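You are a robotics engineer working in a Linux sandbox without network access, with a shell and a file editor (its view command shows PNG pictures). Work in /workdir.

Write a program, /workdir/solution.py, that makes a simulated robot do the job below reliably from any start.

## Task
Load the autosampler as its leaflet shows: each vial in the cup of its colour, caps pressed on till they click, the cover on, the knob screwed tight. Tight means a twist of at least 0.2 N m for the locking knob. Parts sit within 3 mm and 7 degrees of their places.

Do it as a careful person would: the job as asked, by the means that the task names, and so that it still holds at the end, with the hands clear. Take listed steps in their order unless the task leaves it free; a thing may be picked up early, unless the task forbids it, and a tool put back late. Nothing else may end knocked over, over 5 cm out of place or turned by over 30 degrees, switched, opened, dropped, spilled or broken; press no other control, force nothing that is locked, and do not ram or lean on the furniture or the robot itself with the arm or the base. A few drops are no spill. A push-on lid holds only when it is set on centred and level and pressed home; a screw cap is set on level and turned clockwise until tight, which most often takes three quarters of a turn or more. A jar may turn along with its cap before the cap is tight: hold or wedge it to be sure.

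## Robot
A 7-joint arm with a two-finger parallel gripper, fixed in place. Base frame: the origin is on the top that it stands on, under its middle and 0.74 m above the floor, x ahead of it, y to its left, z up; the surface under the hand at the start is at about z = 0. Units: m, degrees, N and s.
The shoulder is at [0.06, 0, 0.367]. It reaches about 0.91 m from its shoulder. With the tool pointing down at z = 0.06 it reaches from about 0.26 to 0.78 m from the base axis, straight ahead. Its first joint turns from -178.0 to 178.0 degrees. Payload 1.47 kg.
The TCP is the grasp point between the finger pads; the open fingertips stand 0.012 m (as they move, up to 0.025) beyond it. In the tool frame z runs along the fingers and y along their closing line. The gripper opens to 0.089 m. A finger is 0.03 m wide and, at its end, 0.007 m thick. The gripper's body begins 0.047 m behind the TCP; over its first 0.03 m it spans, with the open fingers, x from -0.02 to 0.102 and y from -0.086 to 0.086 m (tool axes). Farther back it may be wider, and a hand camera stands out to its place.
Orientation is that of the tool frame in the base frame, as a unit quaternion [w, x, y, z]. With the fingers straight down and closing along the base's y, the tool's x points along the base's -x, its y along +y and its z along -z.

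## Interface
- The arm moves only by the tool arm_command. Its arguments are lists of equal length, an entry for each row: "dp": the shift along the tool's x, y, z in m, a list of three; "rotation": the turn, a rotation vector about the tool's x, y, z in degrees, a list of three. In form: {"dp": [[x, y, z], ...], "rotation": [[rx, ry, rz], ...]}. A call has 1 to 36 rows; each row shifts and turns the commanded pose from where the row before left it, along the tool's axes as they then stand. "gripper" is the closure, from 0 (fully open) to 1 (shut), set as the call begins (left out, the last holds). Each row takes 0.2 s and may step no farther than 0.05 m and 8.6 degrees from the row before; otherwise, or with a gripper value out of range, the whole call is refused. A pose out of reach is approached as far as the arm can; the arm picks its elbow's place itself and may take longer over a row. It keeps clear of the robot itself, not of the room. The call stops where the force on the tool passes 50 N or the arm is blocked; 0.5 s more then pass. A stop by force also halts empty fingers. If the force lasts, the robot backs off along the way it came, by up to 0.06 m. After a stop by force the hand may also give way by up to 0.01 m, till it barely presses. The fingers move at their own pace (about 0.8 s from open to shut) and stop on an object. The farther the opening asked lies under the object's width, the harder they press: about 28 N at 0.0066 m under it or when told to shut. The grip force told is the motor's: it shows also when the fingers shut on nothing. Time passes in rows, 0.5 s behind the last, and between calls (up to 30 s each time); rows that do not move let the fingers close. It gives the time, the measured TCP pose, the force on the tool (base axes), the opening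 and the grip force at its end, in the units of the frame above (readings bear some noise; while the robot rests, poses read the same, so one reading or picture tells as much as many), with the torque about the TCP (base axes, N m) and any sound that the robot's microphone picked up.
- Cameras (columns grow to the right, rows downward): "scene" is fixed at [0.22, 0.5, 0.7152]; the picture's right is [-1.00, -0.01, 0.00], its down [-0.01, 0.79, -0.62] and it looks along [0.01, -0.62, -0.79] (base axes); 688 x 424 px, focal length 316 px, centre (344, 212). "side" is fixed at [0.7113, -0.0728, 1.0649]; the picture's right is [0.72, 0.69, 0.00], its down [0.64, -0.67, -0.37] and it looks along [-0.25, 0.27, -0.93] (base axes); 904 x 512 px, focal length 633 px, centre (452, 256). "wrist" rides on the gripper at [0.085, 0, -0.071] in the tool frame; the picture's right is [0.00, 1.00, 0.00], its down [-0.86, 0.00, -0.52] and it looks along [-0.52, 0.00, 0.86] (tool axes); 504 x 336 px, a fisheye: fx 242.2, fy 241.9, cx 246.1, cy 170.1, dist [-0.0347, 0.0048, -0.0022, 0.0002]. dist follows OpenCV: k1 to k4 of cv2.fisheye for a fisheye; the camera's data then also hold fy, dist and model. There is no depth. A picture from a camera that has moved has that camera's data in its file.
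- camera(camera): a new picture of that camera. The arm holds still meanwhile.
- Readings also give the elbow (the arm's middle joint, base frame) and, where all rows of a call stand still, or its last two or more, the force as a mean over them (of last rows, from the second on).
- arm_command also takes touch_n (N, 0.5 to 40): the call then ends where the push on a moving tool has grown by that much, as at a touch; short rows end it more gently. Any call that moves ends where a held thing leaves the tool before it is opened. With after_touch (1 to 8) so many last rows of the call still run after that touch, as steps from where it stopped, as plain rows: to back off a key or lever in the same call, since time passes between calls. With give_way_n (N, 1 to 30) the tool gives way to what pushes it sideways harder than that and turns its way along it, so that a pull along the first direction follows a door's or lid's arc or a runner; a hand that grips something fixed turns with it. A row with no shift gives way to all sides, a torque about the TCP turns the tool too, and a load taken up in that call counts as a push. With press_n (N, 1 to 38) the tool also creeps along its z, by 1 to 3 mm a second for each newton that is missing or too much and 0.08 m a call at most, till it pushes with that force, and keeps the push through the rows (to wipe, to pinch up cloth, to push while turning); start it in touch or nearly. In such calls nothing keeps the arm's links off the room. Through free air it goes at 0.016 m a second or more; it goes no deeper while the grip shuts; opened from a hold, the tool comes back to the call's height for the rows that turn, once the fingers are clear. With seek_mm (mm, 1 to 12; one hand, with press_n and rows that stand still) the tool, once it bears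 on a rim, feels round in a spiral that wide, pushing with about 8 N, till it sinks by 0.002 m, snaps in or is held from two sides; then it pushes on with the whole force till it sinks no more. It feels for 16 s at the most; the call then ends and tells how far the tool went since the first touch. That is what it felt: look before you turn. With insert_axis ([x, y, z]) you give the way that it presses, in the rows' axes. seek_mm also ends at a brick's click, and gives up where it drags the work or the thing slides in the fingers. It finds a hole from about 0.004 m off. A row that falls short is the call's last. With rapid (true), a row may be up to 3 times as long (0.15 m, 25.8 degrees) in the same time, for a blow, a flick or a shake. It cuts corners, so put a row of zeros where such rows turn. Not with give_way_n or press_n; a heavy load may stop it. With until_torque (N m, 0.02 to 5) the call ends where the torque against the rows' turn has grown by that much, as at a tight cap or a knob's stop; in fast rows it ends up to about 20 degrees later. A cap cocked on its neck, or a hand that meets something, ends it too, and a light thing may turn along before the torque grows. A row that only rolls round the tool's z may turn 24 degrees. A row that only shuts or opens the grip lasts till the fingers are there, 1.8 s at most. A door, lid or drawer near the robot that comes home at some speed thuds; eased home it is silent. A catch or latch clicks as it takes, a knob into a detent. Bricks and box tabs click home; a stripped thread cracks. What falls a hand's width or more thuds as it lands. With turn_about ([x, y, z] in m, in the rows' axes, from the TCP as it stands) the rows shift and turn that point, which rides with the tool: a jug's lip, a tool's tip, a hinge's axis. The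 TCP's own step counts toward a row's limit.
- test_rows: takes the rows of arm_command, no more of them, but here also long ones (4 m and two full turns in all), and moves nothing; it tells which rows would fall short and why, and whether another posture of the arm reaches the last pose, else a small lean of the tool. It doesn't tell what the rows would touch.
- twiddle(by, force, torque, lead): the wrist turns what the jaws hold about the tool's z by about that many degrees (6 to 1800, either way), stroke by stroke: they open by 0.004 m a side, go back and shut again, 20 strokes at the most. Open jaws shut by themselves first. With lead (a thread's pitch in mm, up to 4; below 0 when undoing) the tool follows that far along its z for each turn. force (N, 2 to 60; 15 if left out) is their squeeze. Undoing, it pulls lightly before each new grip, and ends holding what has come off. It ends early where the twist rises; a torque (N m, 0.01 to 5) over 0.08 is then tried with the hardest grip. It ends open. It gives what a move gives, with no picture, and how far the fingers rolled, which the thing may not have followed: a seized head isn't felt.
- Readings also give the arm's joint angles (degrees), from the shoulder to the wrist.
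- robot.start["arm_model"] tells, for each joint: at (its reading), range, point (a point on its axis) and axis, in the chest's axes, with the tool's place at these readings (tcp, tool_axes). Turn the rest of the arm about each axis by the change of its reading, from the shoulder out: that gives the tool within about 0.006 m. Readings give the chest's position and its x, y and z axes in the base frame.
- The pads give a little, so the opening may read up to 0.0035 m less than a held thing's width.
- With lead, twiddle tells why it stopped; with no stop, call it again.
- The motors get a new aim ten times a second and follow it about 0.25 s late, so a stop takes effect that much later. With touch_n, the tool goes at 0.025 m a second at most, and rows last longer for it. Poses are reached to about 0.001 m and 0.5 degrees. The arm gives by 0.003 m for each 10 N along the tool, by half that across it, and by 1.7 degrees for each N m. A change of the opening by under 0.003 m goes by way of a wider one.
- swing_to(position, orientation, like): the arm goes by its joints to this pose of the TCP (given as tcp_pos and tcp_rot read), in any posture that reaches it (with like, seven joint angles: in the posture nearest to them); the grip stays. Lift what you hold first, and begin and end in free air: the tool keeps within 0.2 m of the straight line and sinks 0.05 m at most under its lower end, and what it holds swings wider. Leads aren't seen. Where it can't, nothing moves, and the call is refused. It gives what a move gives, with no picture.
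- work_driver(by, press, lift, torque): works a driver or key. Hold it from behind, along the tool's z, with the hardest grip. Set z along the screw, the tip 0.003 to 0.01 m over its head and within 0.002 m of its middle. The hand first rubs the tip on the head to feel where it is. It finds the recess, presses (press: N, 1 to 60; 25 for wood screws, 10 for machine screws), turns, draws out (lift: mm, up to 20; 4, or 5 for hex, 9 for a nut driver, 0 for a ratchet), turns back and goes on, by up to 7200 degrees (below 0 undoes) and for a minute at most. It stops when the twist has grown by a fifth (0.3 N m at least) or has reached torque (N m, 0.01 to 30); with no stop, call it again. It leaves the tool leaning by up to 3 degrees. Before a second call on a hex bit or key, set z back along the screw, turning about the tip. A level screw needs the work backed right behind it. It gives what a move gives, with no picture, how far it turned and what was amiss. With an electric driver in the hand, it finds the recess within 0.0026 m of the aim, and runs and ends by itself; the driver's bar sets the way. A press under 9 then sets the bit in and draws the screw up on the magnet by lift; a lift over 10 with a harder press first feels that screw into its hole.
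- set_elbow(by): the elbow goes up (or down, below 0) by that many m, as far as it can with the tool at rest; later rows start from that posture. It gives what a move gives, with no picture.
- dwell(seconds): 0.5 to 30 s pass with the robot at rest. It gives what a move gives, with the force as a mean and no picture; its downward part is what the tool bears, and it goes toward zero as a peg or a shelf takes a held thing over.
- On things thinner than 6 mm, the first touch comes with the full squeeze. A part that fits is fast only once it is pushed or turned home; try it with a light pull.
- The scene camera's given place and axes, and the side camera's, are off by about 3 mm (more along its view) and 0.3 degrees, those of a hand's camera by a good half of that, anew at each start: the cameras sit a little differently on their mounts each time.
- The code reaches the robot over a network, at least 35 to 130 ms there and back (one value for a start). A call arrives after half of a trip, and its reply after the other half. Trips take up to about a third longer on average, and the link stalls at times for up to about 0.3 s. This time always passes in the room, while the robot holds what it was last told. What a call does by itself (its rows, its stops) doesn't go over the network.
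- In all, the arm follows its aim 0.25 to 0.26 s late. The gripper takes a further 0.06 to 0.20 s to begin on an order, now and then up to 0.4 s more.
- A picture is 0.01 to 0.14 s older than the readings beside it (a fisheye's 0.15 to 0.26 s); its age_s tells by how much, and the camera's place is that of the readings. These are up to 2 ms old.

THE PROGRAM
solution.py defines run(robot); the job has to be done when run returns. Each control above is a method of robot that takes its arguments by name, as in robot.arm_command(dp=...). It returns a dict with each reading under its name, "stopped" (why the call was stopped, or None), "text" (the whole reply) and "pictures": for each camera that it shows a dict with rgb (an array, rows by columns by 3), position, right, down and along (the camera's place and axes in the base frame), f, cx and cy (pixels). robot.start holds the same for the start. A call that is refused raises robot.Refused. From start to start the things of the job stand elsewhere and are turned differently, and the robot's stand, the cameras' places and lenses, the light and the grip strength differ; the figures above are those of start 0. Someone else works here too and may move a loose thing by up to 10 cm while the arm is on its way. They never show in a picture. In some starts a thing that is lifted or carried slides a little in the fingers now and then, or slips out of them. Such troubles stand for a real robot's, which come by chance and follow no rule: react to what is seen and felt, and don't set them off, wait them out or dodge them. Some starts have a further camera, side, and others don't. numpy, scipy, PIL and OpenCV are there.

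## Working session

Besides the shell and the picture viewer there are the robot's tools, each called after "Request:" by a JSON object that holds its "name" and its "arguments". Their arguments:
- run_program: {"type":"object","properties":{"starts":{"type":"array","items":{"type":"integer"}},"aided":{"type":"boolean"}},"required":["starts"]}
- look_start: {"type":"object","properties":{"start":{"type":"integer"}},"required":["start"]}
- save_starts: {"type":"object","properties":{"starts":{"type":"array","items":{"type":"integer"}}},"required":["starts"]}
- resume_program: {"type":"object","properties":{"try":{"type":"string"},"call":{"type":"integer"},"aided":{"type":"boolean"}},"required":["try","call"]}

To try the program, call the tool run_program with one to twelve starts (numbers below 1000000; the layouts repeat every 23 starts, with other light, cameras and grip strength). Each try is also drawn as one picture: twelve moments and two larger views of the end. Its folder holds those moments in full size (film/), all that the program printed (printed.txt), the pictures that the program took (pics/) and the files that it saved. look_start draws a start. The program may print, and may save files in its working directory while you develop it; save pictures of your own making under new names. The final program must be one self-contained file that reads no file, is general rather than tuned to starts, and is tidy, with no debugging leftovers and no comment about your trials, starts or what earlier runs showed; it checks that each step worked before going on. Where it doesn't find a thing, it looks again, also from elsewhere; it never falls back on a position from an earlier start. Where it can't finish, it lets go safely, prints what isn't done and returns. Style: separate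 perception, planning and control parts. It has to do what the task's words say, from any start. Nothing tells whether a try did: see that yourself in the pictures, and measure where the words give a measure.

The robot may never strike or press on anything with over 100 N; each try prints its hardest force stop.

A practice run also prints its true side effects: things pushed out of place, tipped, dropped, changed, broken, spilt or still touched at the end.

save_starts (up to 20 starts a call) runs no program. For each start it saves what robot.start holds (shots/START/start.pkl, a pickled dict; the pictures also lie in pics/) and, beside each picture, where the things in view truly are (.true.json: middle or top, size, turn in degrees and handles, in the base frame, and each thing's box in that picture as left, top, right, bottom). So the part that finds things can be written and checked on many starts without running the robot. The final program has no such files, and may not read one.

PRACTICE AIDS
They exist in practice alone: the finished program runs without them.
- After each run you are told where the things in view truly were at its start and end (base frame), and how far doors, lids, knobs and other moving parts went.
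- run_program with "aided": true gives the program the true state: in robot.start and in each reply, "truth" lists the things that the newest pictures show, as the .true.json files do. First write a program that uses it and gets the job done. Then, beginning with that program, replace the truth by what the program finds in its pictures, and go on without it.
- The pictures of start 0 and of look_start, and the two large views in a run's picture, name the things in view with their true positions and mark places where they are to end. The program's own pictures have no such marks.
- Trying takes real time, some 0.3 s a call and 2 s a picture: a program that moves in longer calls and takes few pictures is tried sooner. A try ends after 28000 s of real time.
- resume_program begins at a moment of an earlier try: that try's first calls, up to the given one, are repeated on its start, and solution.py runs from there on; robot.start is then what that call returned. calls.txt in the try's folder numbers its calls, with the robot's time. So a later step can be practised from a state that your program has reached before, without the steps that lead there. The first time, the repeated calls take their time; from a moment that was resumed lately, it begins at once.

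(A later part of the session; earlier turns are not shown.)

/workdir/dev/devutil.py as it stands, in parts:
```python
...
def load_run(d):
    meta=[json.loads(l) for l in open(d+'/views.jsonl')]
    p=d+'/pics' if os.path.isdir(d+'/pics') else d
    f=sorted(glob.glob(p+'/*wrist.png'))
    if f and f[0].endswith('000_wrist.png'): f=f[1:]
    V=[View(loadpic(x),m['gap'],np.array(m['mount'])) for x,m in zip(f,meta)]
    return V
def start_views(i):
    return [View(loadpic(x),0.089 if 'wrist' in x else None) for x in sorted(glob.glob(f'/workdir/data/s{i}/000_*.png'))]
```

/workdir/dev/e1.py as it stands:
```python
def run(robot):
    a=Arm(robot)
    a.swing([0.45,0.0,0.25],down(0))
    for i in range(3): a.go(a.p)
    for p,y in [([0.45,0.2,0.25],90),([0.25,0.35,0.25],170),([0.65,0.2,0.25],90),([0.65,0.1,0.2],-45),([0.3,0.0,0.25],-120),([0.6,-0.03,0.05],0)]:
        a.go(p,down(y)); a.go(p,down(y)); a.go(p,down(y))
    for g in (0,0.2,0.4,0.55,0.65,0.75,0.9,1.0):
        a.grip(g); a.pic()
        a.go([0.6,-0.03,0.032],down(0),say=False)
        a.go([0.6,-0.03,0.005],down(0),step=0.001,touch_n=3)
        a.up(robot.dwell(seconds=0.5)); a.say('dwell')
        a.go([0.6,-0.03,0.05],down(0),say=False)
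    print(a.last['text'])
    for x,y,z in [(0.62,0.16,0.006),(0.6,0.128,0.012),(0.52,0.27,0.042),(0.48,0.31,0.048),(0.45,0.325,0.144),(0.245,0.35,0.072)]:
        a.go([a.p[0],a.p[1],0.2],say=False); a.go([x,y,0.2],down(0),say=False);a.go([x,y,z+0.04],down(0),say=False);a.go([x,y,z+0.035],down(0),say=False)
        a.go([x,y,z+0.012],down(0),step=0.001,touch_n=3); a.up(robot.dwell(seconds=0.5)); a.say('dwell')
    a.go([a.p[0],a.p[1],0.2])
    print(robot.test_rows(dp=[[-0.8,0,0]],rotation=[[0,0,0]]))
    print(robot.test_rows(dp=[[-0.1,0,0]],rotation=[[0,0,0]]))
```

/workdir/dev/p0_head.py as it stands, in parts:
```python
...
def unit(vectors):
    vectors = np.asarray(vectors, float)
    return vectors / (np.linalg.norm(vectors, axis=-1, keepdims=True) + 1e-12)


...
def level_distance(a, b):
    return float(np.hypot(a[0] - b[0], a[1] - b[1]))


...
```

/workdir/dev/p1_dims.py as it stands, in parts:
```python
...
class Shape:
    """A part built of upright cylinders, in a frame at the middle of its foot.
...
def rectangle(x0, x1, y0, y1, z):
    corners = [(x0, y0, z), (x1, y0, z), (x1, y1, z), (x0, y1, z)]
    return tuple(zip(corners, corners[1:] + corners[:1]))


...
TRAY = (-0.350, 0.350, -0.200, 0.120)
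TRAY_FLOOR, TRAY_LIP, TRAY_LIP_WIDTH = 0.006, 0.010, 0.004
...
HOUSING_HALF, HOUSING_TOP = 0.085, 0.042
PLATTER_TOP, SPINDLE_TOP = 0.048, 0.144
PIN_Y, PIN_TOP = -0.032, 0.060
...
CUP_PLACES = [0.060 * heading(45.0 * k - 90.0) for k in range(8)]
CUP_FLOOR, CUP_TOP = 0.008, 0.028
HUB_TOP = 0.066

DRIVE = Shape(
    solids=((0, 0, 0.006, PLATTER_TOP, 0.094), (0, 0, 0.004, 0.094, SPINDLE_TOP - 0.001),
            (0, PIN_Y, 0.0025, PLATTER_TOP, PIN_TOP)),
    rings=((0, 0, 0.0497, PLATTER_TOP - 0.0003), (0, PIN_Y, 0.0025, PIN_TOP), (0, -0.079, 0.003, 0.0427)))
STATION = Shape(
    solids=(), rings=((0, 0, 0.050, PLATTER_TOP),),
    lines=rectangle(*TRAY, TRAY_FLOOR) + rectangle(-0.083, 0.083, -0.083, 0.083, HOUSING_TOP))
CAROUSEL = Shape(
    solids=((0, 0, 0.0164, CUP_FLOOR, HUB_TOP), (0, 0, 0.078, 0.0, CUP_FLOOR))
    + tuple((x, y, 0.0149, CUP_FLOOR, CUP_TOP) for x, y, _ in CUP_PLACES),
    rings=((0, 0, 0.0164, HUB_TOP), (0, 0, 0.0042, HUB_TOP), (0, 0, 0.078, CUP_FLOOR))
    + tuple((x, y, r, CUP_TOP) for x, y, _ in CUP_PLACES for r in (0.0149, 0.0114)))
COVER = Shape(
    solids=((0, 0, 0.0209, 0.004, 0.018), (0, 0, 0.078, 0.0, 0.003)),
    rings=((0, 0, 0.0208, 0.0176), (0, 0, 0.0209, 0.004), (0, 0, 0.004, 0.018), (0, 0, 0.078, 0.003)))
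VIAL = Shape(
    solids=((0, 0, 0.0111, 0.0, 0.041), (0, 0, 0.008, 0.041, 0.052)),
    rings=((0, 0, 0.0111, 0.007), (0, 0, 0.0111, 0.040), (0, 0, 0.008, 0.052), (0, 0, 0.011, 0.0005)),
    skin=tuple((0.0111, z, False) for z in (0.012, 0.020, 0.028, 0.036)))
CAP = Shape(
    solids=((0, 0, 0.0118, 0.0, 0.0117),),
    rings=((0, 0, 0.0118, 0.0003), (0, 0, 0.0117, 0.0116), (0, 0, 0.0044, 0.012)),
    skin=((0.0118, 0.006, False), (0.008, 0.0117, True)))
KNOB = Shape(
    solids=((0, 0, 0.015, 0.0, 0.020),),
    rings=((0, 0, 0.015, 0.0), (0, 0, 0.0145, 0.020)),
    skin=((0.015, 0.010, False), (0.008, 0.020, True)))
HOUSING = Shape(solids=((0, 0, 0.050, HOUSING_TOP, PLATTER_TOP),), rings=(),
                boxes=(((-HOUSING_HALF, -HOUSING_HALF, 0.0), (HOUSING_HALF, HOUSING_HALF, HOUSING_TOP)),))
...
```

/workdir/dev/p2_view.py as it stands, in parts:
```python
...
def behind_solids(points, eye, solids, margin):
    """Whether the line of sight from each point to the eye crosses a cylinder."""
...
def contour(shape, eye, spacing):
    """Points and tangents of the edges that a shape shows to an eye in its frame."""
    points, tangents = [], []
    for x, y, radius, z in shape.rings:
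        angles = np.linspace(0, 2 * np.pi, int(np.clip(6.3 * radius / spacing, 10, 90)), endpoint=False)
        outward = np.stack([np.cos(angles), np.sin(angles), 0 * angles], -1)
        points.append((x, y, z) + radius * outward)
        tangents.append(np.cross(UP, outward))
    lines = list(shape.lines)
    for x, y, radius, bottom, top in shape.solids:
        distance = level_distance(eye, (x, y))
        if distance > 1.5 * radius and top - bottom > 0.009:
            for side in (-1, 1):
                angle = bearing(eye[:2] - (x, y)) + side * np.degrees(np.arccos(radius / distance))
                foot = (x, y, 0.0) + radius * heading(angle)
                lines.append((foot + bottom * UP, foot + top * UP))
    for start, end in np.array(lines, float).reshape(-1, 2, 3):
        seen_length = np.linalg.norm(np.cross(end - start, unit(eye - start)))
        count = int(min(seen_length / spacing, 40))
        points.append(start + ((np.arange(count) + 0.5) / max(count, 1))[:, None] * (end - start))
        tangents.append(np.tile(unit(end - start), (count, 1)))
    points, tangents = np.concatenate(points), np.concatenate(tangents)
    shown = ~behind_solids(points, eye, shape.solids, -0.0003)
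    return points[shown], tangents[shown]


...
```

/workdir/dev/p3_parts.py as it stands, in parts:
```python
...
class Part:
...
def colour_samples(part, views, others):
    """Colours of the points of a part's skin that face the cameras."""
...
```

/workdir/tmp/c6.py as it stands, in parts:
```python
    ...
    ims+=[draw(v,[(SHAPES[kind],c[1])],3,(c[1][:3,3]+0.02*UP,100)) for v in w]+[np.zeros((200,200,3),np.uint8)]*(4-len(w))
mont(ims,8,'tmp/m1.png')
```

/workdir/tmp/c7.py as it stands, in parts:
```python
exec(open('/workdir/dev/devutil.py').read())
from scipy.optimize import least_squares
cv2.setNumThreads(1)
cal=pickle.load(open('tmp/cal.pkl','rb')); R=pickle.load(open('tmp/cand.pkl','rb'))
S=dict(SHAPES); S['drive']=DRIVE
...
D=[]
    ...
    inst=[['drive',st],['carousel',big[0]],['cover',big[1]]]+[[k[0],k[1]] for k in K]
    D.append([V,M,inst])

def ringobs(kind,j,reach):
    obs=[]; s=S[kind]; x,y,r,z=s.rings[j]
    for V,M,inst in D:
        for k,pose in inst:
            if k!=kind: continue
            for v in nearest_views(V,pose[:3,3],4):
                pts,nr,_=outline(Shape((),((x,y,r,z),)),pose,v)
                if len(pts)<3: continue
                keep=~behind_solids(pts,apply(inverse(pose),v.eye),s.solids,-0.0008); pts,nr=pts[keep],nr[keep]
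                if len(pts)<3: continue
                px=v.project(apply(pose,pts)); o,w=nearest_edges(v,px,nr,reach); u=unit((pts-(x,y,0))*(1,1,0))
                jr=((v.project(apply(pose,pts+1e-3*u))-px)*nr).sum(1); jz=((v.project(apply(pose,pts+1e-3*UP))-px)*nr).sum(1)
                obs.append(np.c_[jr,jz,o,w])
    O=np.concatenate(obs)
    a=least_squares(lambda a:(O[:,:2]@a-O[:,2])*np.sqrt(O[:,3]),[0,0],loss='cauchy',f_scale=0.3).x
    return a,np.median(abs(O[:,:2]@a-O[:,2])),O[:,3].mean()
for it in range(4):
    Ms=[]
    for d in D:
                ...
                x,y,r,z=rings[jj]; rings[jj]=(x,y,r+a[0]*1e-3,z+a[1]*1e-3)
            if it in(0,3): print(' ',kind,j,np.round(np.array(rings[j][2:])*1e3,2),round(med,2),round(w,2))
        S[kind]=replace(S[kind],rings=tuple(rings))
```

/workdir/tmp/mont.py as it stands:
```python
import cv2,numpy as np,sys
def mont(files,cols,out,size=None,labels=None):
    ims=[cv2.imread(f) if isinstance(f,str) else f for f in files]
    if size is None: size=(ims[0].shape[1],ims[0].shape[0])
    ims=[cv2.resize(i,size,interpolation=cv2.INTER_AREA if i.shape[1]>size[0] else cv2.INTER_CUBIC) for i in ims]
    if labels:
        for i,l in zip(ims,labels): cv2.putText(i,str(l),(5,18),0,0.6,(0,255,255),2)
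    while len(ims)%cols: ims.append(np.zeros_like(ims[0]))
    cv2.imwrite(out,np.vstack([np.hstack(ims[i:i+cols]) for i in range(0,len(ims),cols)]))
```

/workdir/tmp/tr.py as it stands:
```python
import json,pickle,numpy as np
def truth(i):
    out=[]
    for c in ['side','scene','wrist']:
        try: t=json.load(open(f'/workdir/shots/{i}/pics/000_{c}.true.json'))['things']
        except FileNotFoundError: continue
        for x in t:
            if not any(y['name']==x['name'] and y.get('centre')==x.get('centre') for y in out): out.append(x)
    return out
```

```bash
cd /workdir; python3 - <<'E'
s=open('tmp/c7.py').read()
s=s.replace("keep=~behind_solids(pts,","keep=~behind_solids(pts+(0,0,S0[kind].rings[j][3]-z)+unit((pts-(x,y,0))*(1,1,0))*(S0[kind].rings[j][2]-r),")
s=s.replace("D=[]","S0=dict(S); D=[]")
s=s.replace("S[kind]=replace(S[kind],rings=tuple(rings))","S[kind]=replace(S[kind],rings=tuple(rings),solids=tuple((x,y,r-0.0006,b+0.0005,t-0.0016) for x,y,r,b,t in S0[kind].solids))")
s=s.replace("s.solids,-0.0008","S0[kind].solids,-0.0008").replace("if it in(0,3)","if it in(2,)").replace("range(4):\n    Ms","range(3):\n    Ms")
s=s.replace("    D.append([V,M,inst])","    D.append([V,M,inst])\n    for v in V: v.centre=v.centre+float(sys.argv[1])")
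open('tmp/c7.py','w').write(s)
E
export OMP_NUM_THREADS=1 OPENBLAS_NUM_THREADS=1; python3 tmp/c7.py 0 > tmp/o1.txt 2>&1 & python3 tmp/c7.py -0.5 > tmp/o2.txt 2>&1; wait; paste tmp/o1.txt tmp/o2.txt
```

```text
mount mean [-0.0287  0.6246 -0.6875] [-0.0118  0.0213  0.0021] sd [1.3403 0.9184 1.6167] [0.0923 0.1208 0.1086]	mount mean [ 0.1386  0.5929 -0.6234] [ 0.0829 -0.0941 -0.0083] sd [1.3392 0.9218 1.6121] [0.0924 0.1211 0.1082]
mount mean [ 0.072   0.709  -0.1035] [-0.0351  0.0053 -0.0057] sd [1.348  0.9005 1.6383] [0.0945 0.1252 0.1124]	mount mean [ 0.0408  0.6525 -0.4927] [ 0.0786 -0.1056 -0.0122] sd [1.3667 0.9127 1.6441] [0.097  0.1231 0.1122]
mount mean [0.1022 0.7156 0.0476] [-0.0425  0.0047 -0.0064] sd [1.35   0.8881 1.6491] [0.0946 0.1253 0.1127]	mount mean [ 0.049   0.6543 -0.4725] [ 0.0744 -0.1058 -0.0127] sd [1.3729 0.9136 1.6521] [0.0977 0.1226 0.1126]
  drive 0 [49.22 47.22] 0.48 0.73	  drive 0 [48.88 48.42] 0.31 0.73
  drive 1 [ 2.61 60.66] 0.83 0.69	  drive 1 [ 3.08 60.71] 0.64 0.76
  drive 2 [ 3.63 42.78] 0.62 0.72	  drive 2 [ 3.64 44.04] 0.35 0.73
  carousel 0 [16.76 65.14] 0.33 0.82	  carousel 0 [16.72 65.82] 0.26 0.82
  carousel 1 [ 3.96 65.65] 0.27 0.9	  carousel 1 [ 3.99 66.42] 0.19 0.9
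  carousel 2 [78.22  7.08] 0.35 0.77	  carousel 2 [78.07  8.07] 0.22 0.77
  carousel 3 [15.2  27.45] 0.34 0.83	  carousel 3 [15.3  28.11] 0.22 0.83
  carousel 4 [11.1  26.81] 0.28 0.87	  carousel 4 [11.07 27.63] 0.21 0.87
  cover 0 [20.85 16.79] 0.31 0.77	  cover 0 [20.84 17.41] 0.24 0.77
  cover 1 [20.82  3.8 ] 0.3 0.86	  cover 1 [20.9   4.61] 0.18 0.86
  cover 2 [ 3.87 17.95] 0.29 0.77	  cover 2 [ 3.84 18.62] 0.19 0.77
  cover 3 [78.41  2.37] 0.28 0.8	  cover 3 [78.48  2.97] 0.21 0.8
  vial 0 [11.18  7.42] 0.44 0.74	  vial 0 [11.09  8.21] 0.36 0.74
  vial 1 [11.17 39.57] 0.39 0.75	  vial 1 [11.19 40.34] 0.33 0.75
  vial 2 [ 8.96 50.73] 0.55 0.67	  vial 2 [ 8.96 51.32] 0.5 0.67
  vial 3 [11.22  0.49] 0.56 0.71	  vial 3 [11.3   1.45] 0.48 0.72
  cap 0 [11.78  0.25] 0.43 0.69	  cap 0 [11.7   0.98] 0.32 0.69
  cap 1 [11.68 10.77] 0.33 0.79	  cap 1 [11.69 11.52] 0.24 0.79
  cap 2 [ 4.19 11.48] 0.26 0.85	  cap 2 [ 4.2  12.28] 0.18 0.85
  knob 0 [14.7  -0.22] 0.32 0.72	  knob 0 [14.6   0.86] 0.21 0.72
  knob 1 [14.54 18.62] 0.3 0.79	  knob 1 [14.5 19.7] 0.2 0.79
```

```bash
cd /workdir; python3 - <<'E'
s=open('dev/p1_dims.py').read()
a=s.index("DRIVE = Shape("); b=s.index("HOUSING = Shape(")
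s=s[:a]+'''DRIVE = Shape(
    solids=((0, 0, 0.006, PLATTER_TOP, 0.094), (0, 0, 0.004, 0.094, SPINDLE_TOP - 0.001),
            (0, PIN_Y, 0.0027, PLATTER_TOP, PIN_TOP)),
    rings=((0, 0, 0.0491, PLATTER_TOP), (0, PIN_Y, 0.0028, PIN_TOP), (0, -0.079, 0.0036, 0.0436)))
STATION = Shape(
    solids=(), rings=((0, 0, 0.0495, PLATTER_TOP),),
    lines=rectangle(*TRAY, TRAY_FLOOR) + rectangle(-0.083, 0.083, -0.083, 0.083, HOUSING_TOP))
CAROUSEL = Shape(
    solids=((0, 0, 0.0167, CUP_FLOOR, HUB_TOP), (0, 0, 0.078, 0.0, CUP_FLOOR))
    + tuple((x, y, 0.0152, CUP_FLOOR, CUP_TOP) for x, y, _ in CUP_PLACES),
    rings=((0, 0, 0.0167, 0.0656), (0, 0, 0.004, 0.0662), (0, 0, 0.0781, 0.0078))
    + tuple((x, y, r, z) for x, y, _ in CUP_PLACES for r, z in ((0.0152, 0.0279), (0.0111, 0.0275))))
COVER = Shape(
    solids=((0, 0, 0.0208, 0.004, 0.018), (0, 0, 0.078, 0.0, 0.003)),
    rings=((0, 0, 0.0208, 0.0173), (0, 0, 0.0209, 0.0043), (0, 0, 0.0039, 0.0183), (0, 0, 0.0784, 0.0028)))
VIAL = Shape(
    solids=((0, 0, 0.0111, 0.0, 0.0405), (0, 0, 0.0088, 0.0405, 0.052)),
    rings=((0, 0, 0.0111, 0.0078), (0, 0, 0.0112, 0.040), (0, 0, 0.0089, 0.0513), (0, 0, 0.0112, 0.001)),
    skin=tuple((0.0111, z, False) for z in (0.012, 0.020, 0.028, 0.036)))
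CAP = Shape(
    solids=((0, 0, 0.0118, 0.0, 0.012),),
    rings=((0, 0, 0.0117, 0.0006), (0, 0, 0.0117, 0.0113), (0, 0, 0.0042, 0.012)),
    skin=((0.0118, 0.006, False), (0.008, 0.012, True)))
KNOB = Shape(
    solids=((0, 0, 0.0147, 0.0, 0.020),),
    rings=((0, 0, 0.0147, 0.0005), (0, 0, 0.0145, 0.0194)),
    skin=((0.0147, 0.010, False), (0.008, 0.020, True)))
'''+s[b:]
open('dev/p1_dims.py','w').write(s)
s=open('dev/p2_view.py').read()
s=s.replace("shape.solids, -0.0003)","shape.solids, -0.0008)")
open('dev/p2_view.py','w').write(s)
E
cat > tmp/c8.py <<'E'
exec(open('/workdir/dev/devutil.py').read())
import colorsys
cal=pickle.load(open('tmp/cal.pkl','rb')); R=pickle.load(open('tmp/cand.pkl','rb'))
rows=[]
for i in range(23):
    V=load_run(f'data/s{i}'); st,M=cal[i]; C,big=R[i]
    for v in V: v.pose=v.given@M
    C=[c for c in C if all(level_distance(c[1][:3,3],b[:3,3])>0.085 for b in big)]; K=[]
    for c in C:
        if c[2]>0.345 and (abs(c[1][0,3])>0.16 or abs(c[1][1,3]-0.04)>0.19) and not any(level_distance(k[1][:3,3],c[1][:3,3])<0.022 for k in K): K.append(c)
    for k in K:
        p=Part(k[0],k[1]); oth=[(SHAPES[o[0]],o[1]) for o in K if o is not k and level_distance(o[1][:3,3],k[1][:3,3])<0.1]
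        c=colour_samples(p,V,oth)
        if not len(c): continue
        m=np.median(c,0); h,s,v=colorsys.rgb_to_hsv(*m); neck=0,0,0
        if k[0]=='vial':
            SH=SHAPES['vial']; SHAPES['vial']=replace(SH,skin=((0.0085,0.047,False),(0.007,0.052,True))); neck=np.median(colour_samples(p,V,oth),0); SHAPES['vial']=SH
            neck=colorsys.rgb_to_hsv(*neck)
        rows.append((i,k[0],h*360,s,v,neck[1],neck[2],k[2],m))
pickle.dump(rows,open('tmp/col.pkl','wb'))
im=np.full((900,1500,3),255,np.uint8)
for i,k,h,s,v,ns,nv,sc,m in rows:
    col=tuple(int(x) for x in np.clip(m[::-1]*200,0,220)); x=int(((h+30)%360)*4)+20
    for y in (int(300-s*290),int(600-v*220),int(890-ns*290)):
        if k=='vial': cv2.circle(im,(x,y),3,col,-1)
        elif k=='cap': cv2.drawMarker(im,(x,y),col,1,7)
        else: cv2.drawMarker(im,(x,y),(0,0,0),4,7)
for h in range(-30,330,30): cv2.putText(im,str(h),((h+30)*4+20,310),0,0.4,(0,0,0))
cv2.imwrite('tmp/m1.png',im)
E
python3 tmp/c8.py
```

```text
(no output)
```

View /workdir/tmp/m1.png

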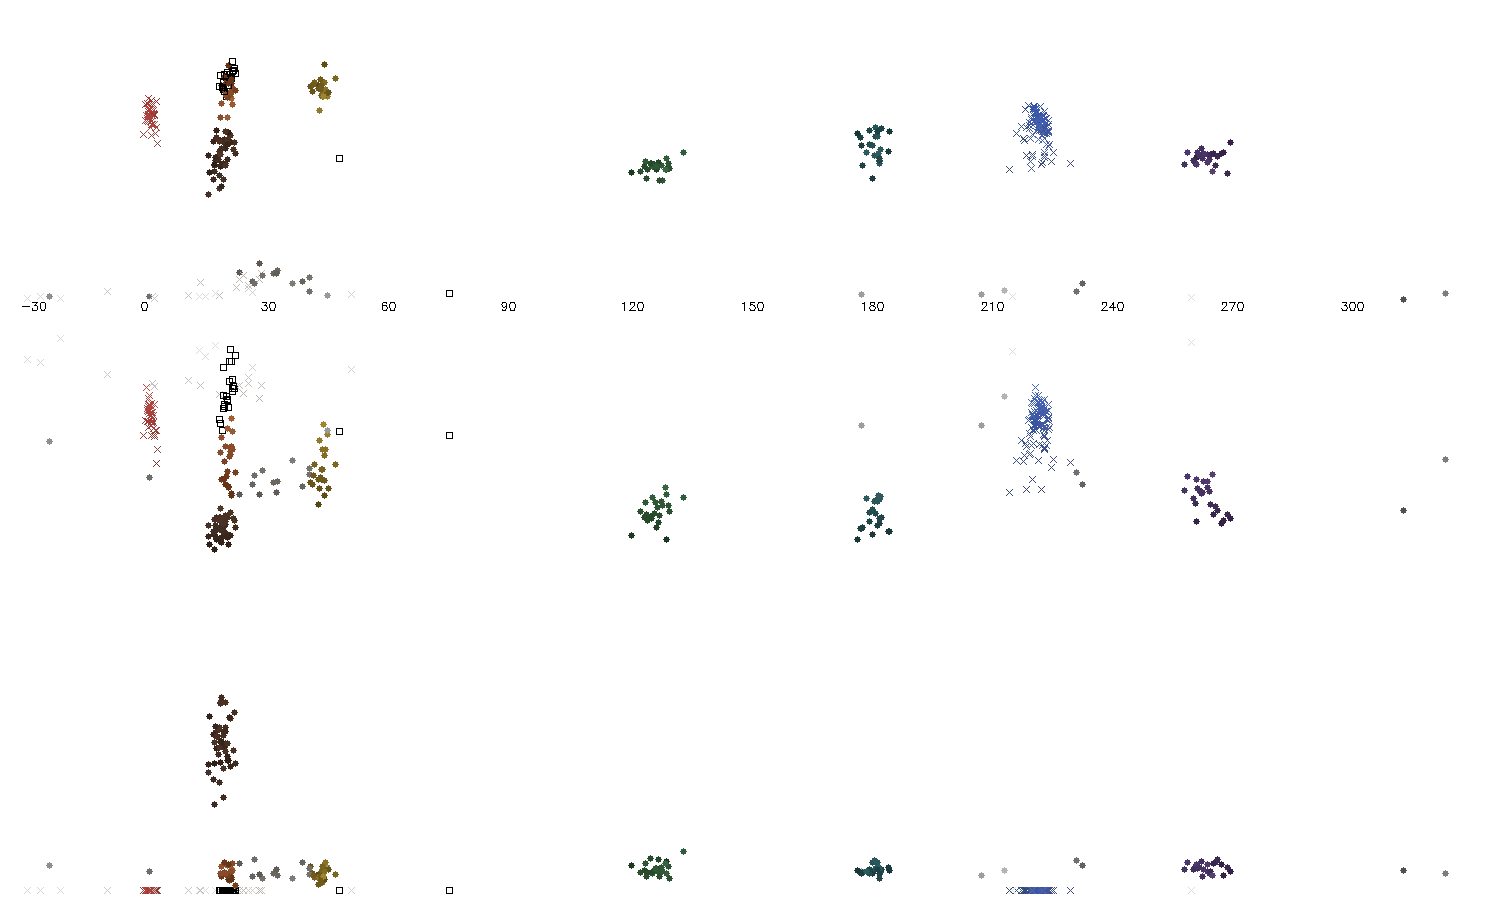

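```bash
cd /workdir; ls; cat build.sh; wc -l dev/*.py; cat dev/p0_head.py dev/p1_dims.py
```

```text
__pycache__
build.sh
data
dev
pics
runs
shots
solution.py
start0
tmp
#!/bin/sh
# build.sh            -> final program;  build.sh dev [experiment] -> with the development log
cd /workdir
if [ "$1" = dev ]; then cat dev/p[0-9]_*.py dev/hook.py $2 > solution.py; else cat dev/p[0-9]_*.py > solution.py; fi
python3 -m py_compile solution.py && wc -l solution.py
   34 dev/devutil.py
   19 dev/e1.py
   24 dev/e2.py
    8 dev/e3.py
   17 dev/e4.py
   21 dev/e5.py
   44 dev/e6.py
   36 dev/e7.py
   17 dev/e8.py
   26 dev/hook.py
   60 dev/lib0.py
   94 dev/p0_head.py
  110 dev/p1_dims.py
  318 dev/p2_view.py
   95 dev/p3_parts.py
  208 dev/p4_plan.py
   90 dev/p5_ctrl.py
 1221 total
"""Load the autosampler as its leaflet shows.

Order of work: carousel onto the drive, each vial into the cup of its colour,
caps pressed on, cover on, knob screwed tight.

Sections: geometry, dimensions, perception, planning, control, the job.
Lengths are in metres, angles in degrees and poses are 4x4 matrices.
"""
import functools
import itertools
import re
from dataclasses import dataclass, replace

import cv2
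import numpy as np
from scipy.spatial.transform import Rotation

# =============================================================================
# Geometry
# =============================================================================

UP = np.array([0.0, 0.0, 1.0])


def frame(position=(0, 0, 0), rotation=None):
    pose = np.eye(4)
    pose[:3, 3] = position
    if rotation is not None:
        pose[:3, :3] = rotation
    return pose


def turn(x=0.0, y=0.0, z=0.0):
    """Rotation matrix of a rotation vector in degrees."""
    return Rotation.from_rotvec([x, y, z], degrees=True).as_matrix()


def twist(vector):
    """Pose from a shift and a rotation vector."""
    return frame(vector[:3], turn(*vector[3:]))


def inverse(pose):
    return frame(-pose[:3, :3].T @ pose[:3, 3], pose[:3, :3].T)


def apply(pose, points):
    return np.asarray(points, float) @ pose[:3, :3].T + pose[:3, 3]


def shifted(pose, shift):
    return frame(pose[:3, 3] + shift, pose[:3, :3])


def unit(vectors):
    vectors = np.asarray(vectors, float)
    return vectors / (np.linalg.norm(vectors, axis=-1, keepdims=True) + 1e-12)


def wrap(angle):
    return (angle + 180.0) % 360.0 - 180.0


def bearing(vector):
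    return float(np.degrees(np.arctan2(vector[1], vector[0])))


def heading(angle):
    return np.array([np.cos(np.radians(angle)), np.sin(np.radians(angle)), 0.0])


def angle_between(a, b):
    return float(np.degrees(np.arccos(np.clip(unit(a) @ unit(b), -1.0, 1.0))))


def rotation_between(a, b):
    """Rotation vector, in the axes of pose a, that turns a into b."""
    return Rotation.from_matrix(a[:3, :3].T @ b[:3, :3]).as_rotvec(degrees=True)


def level_distance(a, b):
    return float(np.hypot(a[0] - b[0], a[1] - b[1]))


def grid(*axes):
    """All combinations of the given coordinates, one point to a row."""
    return np.stack(np.meshgrid(*axes, indexing="ij"), -1).reshape(-1, len(axes))


def spread(reach, step):
    count = int(np.ceil(reach / step))
    return np.arange(-count, count + 1) * step


# =============================================================================
# Dimensions
# =============================================================================

@dataclass(frozen=True, eq=False)
class Shape:
    """A part built of upright cylinders, in a frame at the middle of its foot.

    solids: (x, y, radius, bottom, top)
    rings: (x, y, radius, height) of the circles that show as edges
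    lines: straight edges, each a pair of points
    skin: (radius, height, facing up) of the circles on which its colour is read
    boxes: pairs of opposite corners, for a fixture that is not round
    """
    solids: tuple
    rings: tuple
    lines: tuple = ()
    skin: tuple = ()
    boxes: tuple = ()

    @property
    def radius(self):
        return max(solid[2] for solid in self.solids)

    @property
    def height(self):
        return max(solid[4] for solid in self.solids)


def rectangle(x0, x1, y0, y1, z):
    corners = [(x0, y0, z), (x1, y0, z), (x1, y1, z), (x0, y1, z)]
    return tuple(zip(corners, corners[1:] + corners[:1]))


# The station's frame lies on the bench under the spindle: x runs along the
# tray, y toward the leaflet, and the index pin stands on the -y side.
TRAY = (-0.350, 0.350, -0.200, 0.120)
TRAY_FLOOR, TRAY_LIP, TRAY_LIP_WIDTH = 0.006, 0.010, 0.004
BENCH = (-0.62, 0.62, -0.47, 0.30)
HOUSING_HALF, HOUSING_TOP = 0.085, 0.042
PLATTER_TOP, SPINDLE_TOP = 0.048, 0.144
PIN_Y, PIN_TOP = -0.032, 0.060
LEAFLET_X, LEAFLET_FOOT, LEAFLET_LEAN, LEAFLET_LENGTH = (-0.25, 0.18), 0.15, 28.0, 0.32
WALL_Y = 0.34

CUP_PLACES = [0.060 * heading(45.0 * k - 90.0) for k in range(8)]
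CUP_FLOOR, CUP_TOP = 0.008, 0.028
HUB_TOP = 0.066

DRIVE = Shape(
    solids=((0, 0, 0.006, PLATTER_TOP, 0.094), (0, 0, 0.004, 0.094, SPINDLE_TOP - 0.001),
            (0, PIN_Y, 0.0027, PLATTER_TOP, PIN_TOP)),
    rings=((0, 0, 0.0491, PLATTER_TOP), (0, PIN_Y, 0.0028, PIN_TOP), (0, -0.079, 0.0036, 0.0436)))
STATION = Shape(
    solids=(), rings=((0, 0, 0.0495, PLATTER_TOP),),
    lines=rectangle(*TRAY, TRAY_FLOOR) + rectangle(-0.083, 0.083, -0.083, 0.083, HOUSING_TOP))
CAROUSEL = Shape(
    solids=((0, 0, 0.0167, CUP_FLOOR, HUB_TOP), (0, 0, 0.078, 0.0, CUP_FLOOR))
    + tuple((x, y, 0.0152, CUP_FLOOR, CUP_TOP) for x, y, _ in CUP_PLACES),
    rings=((0, 0, 0.0167, 0.0656), (0, 0, 0.004, 0.0662), (0, 0, 0.0781, 0.0078))
    + tuple((x, y, r, z) for x, y, _ in CUP_PLACES for r, z in ((0.0152, 0.0279), (0.0111, 0.0275))))
COVER = Shape(
    solids=((0, 0, 0.0208, 0.004, 0.018), (0, 0, 0.078, 0.0, 0.003)),
    rings=((0, 0, 0.0208, 0.0173), (0, 0, 0.0209, 0.0043), (0, 0, 0.0039, 0.0183), (0, 0, 0.0784, 0.0028)))
VIAL = Shape(
    solids=((0, 0, 0.0111, 0.0, 0.0405), (0, 0, 0.0088, 0.0405, 0.052)),
    rings=((0, 0, 0.0111, 0.0078), (0, 0, 0.0112, 0.040), (0, 0, 0.0089, 0.0513), (0, 0, 0.0112, 0.001)),
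    skin=tuple((0.0111, z, False) for z in (0.012, 0.020, 0.028, 0.036)))
CAP = Shape(
    solids=((0, 0, 0.0118, 0.0, 0.012),),
    rings=((0, 0, 0.0117, 0.0006), (0, 0, 0.0117, 0.0113), (0, 0, 0.0042, 0.012)),
    skin=((0.0118, 0.006, False), (0.008, 0.012, True)))
KNOB = Shape(
    solids=((0, 0, 0.0147, 0.0, 0.020),),
    rings=((0, 0, 0.0147, 0.0005), (0, 0, 0.0145, 0.0194)),
    skin=((0.0147, 0.010, False), (0.008, 0.020, True)))
HOUSING = Shape(solids=((0, 0, 0.050, HOUSING_TOP, PLATTER_TOP),), rings=(),
                boxes=(((-HOUSING_HALF, -HOUSING_HALF, 0.0), (HOUSING_HALF, HOUSING_HALF, HOUSING_TOP)),))
STAND = Shape(solids=((0, 0, 0.115, 0.0, 0.065), (0.06, 0, 0.06, 0.1, 0.5)), rings=(),
              boxes=(((-0.14, -0.13, 0.065), (0.14, 0.21, 0.10)),))

# The hand, in the tool frame.
CAMERA_MOUNT = frame([0.085, 0.0, -0.071],
                     np.array([[0.0, 1.0, 0.0], [-0.8554, 0.0, -0.518], [-0.518, 0.0, 0.8554]]).T)
FULL_GAP = 0.089
PAD_HALF_WIDTH = 0.016


def fingertip(gap):
    """How far the fingertips stand beyond the TCP at this opening."""
    return float(np.sqrt(0.055 ** 2 - (gap / 2 - 0.009) ** 2)) - 0.0299


def hand_boxes(gap):
    """The hand as boxes, each a pair of opposite corners."""
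    tip, half = fingertip(gap), gap / 2
    finger = [(PAD_HALF_WIDTH, 0.007, tip - 0.022, tip), (PAD_HALF_WIDTH, 0.013, tip - 0.042, tip - 0.021),
              (0.019, 0.020, tip - 0.053, tip - 0.039), (0.019, 0.040, -0.095, tip - 0.053)]
    boxes = []
    for width, thickness, back, front in finger:
        boxes.append([(-width, half, back), (width, half + thickness, front)])
        boxes.append([(-width, -half - thickness, back), (width, -half, front)])
    boxes += [[(-0.021, -0.052, -0.080), (0.032, 0.052, -0.047)],
              [(-0.039, -0.052, -0.170), (0.039, 0.052, -0.080)],
              [(-0.061, -0.030, -0.125), (-0.030, 0.030, -0.075)],
              [(0.035, -0.008, -0.130), (0.085, 0.008, -0.085)],
              [(0.070, -0.018, -0.105), (0.113, 0.018, -0.060)]]
    return np.array(boxes)
```

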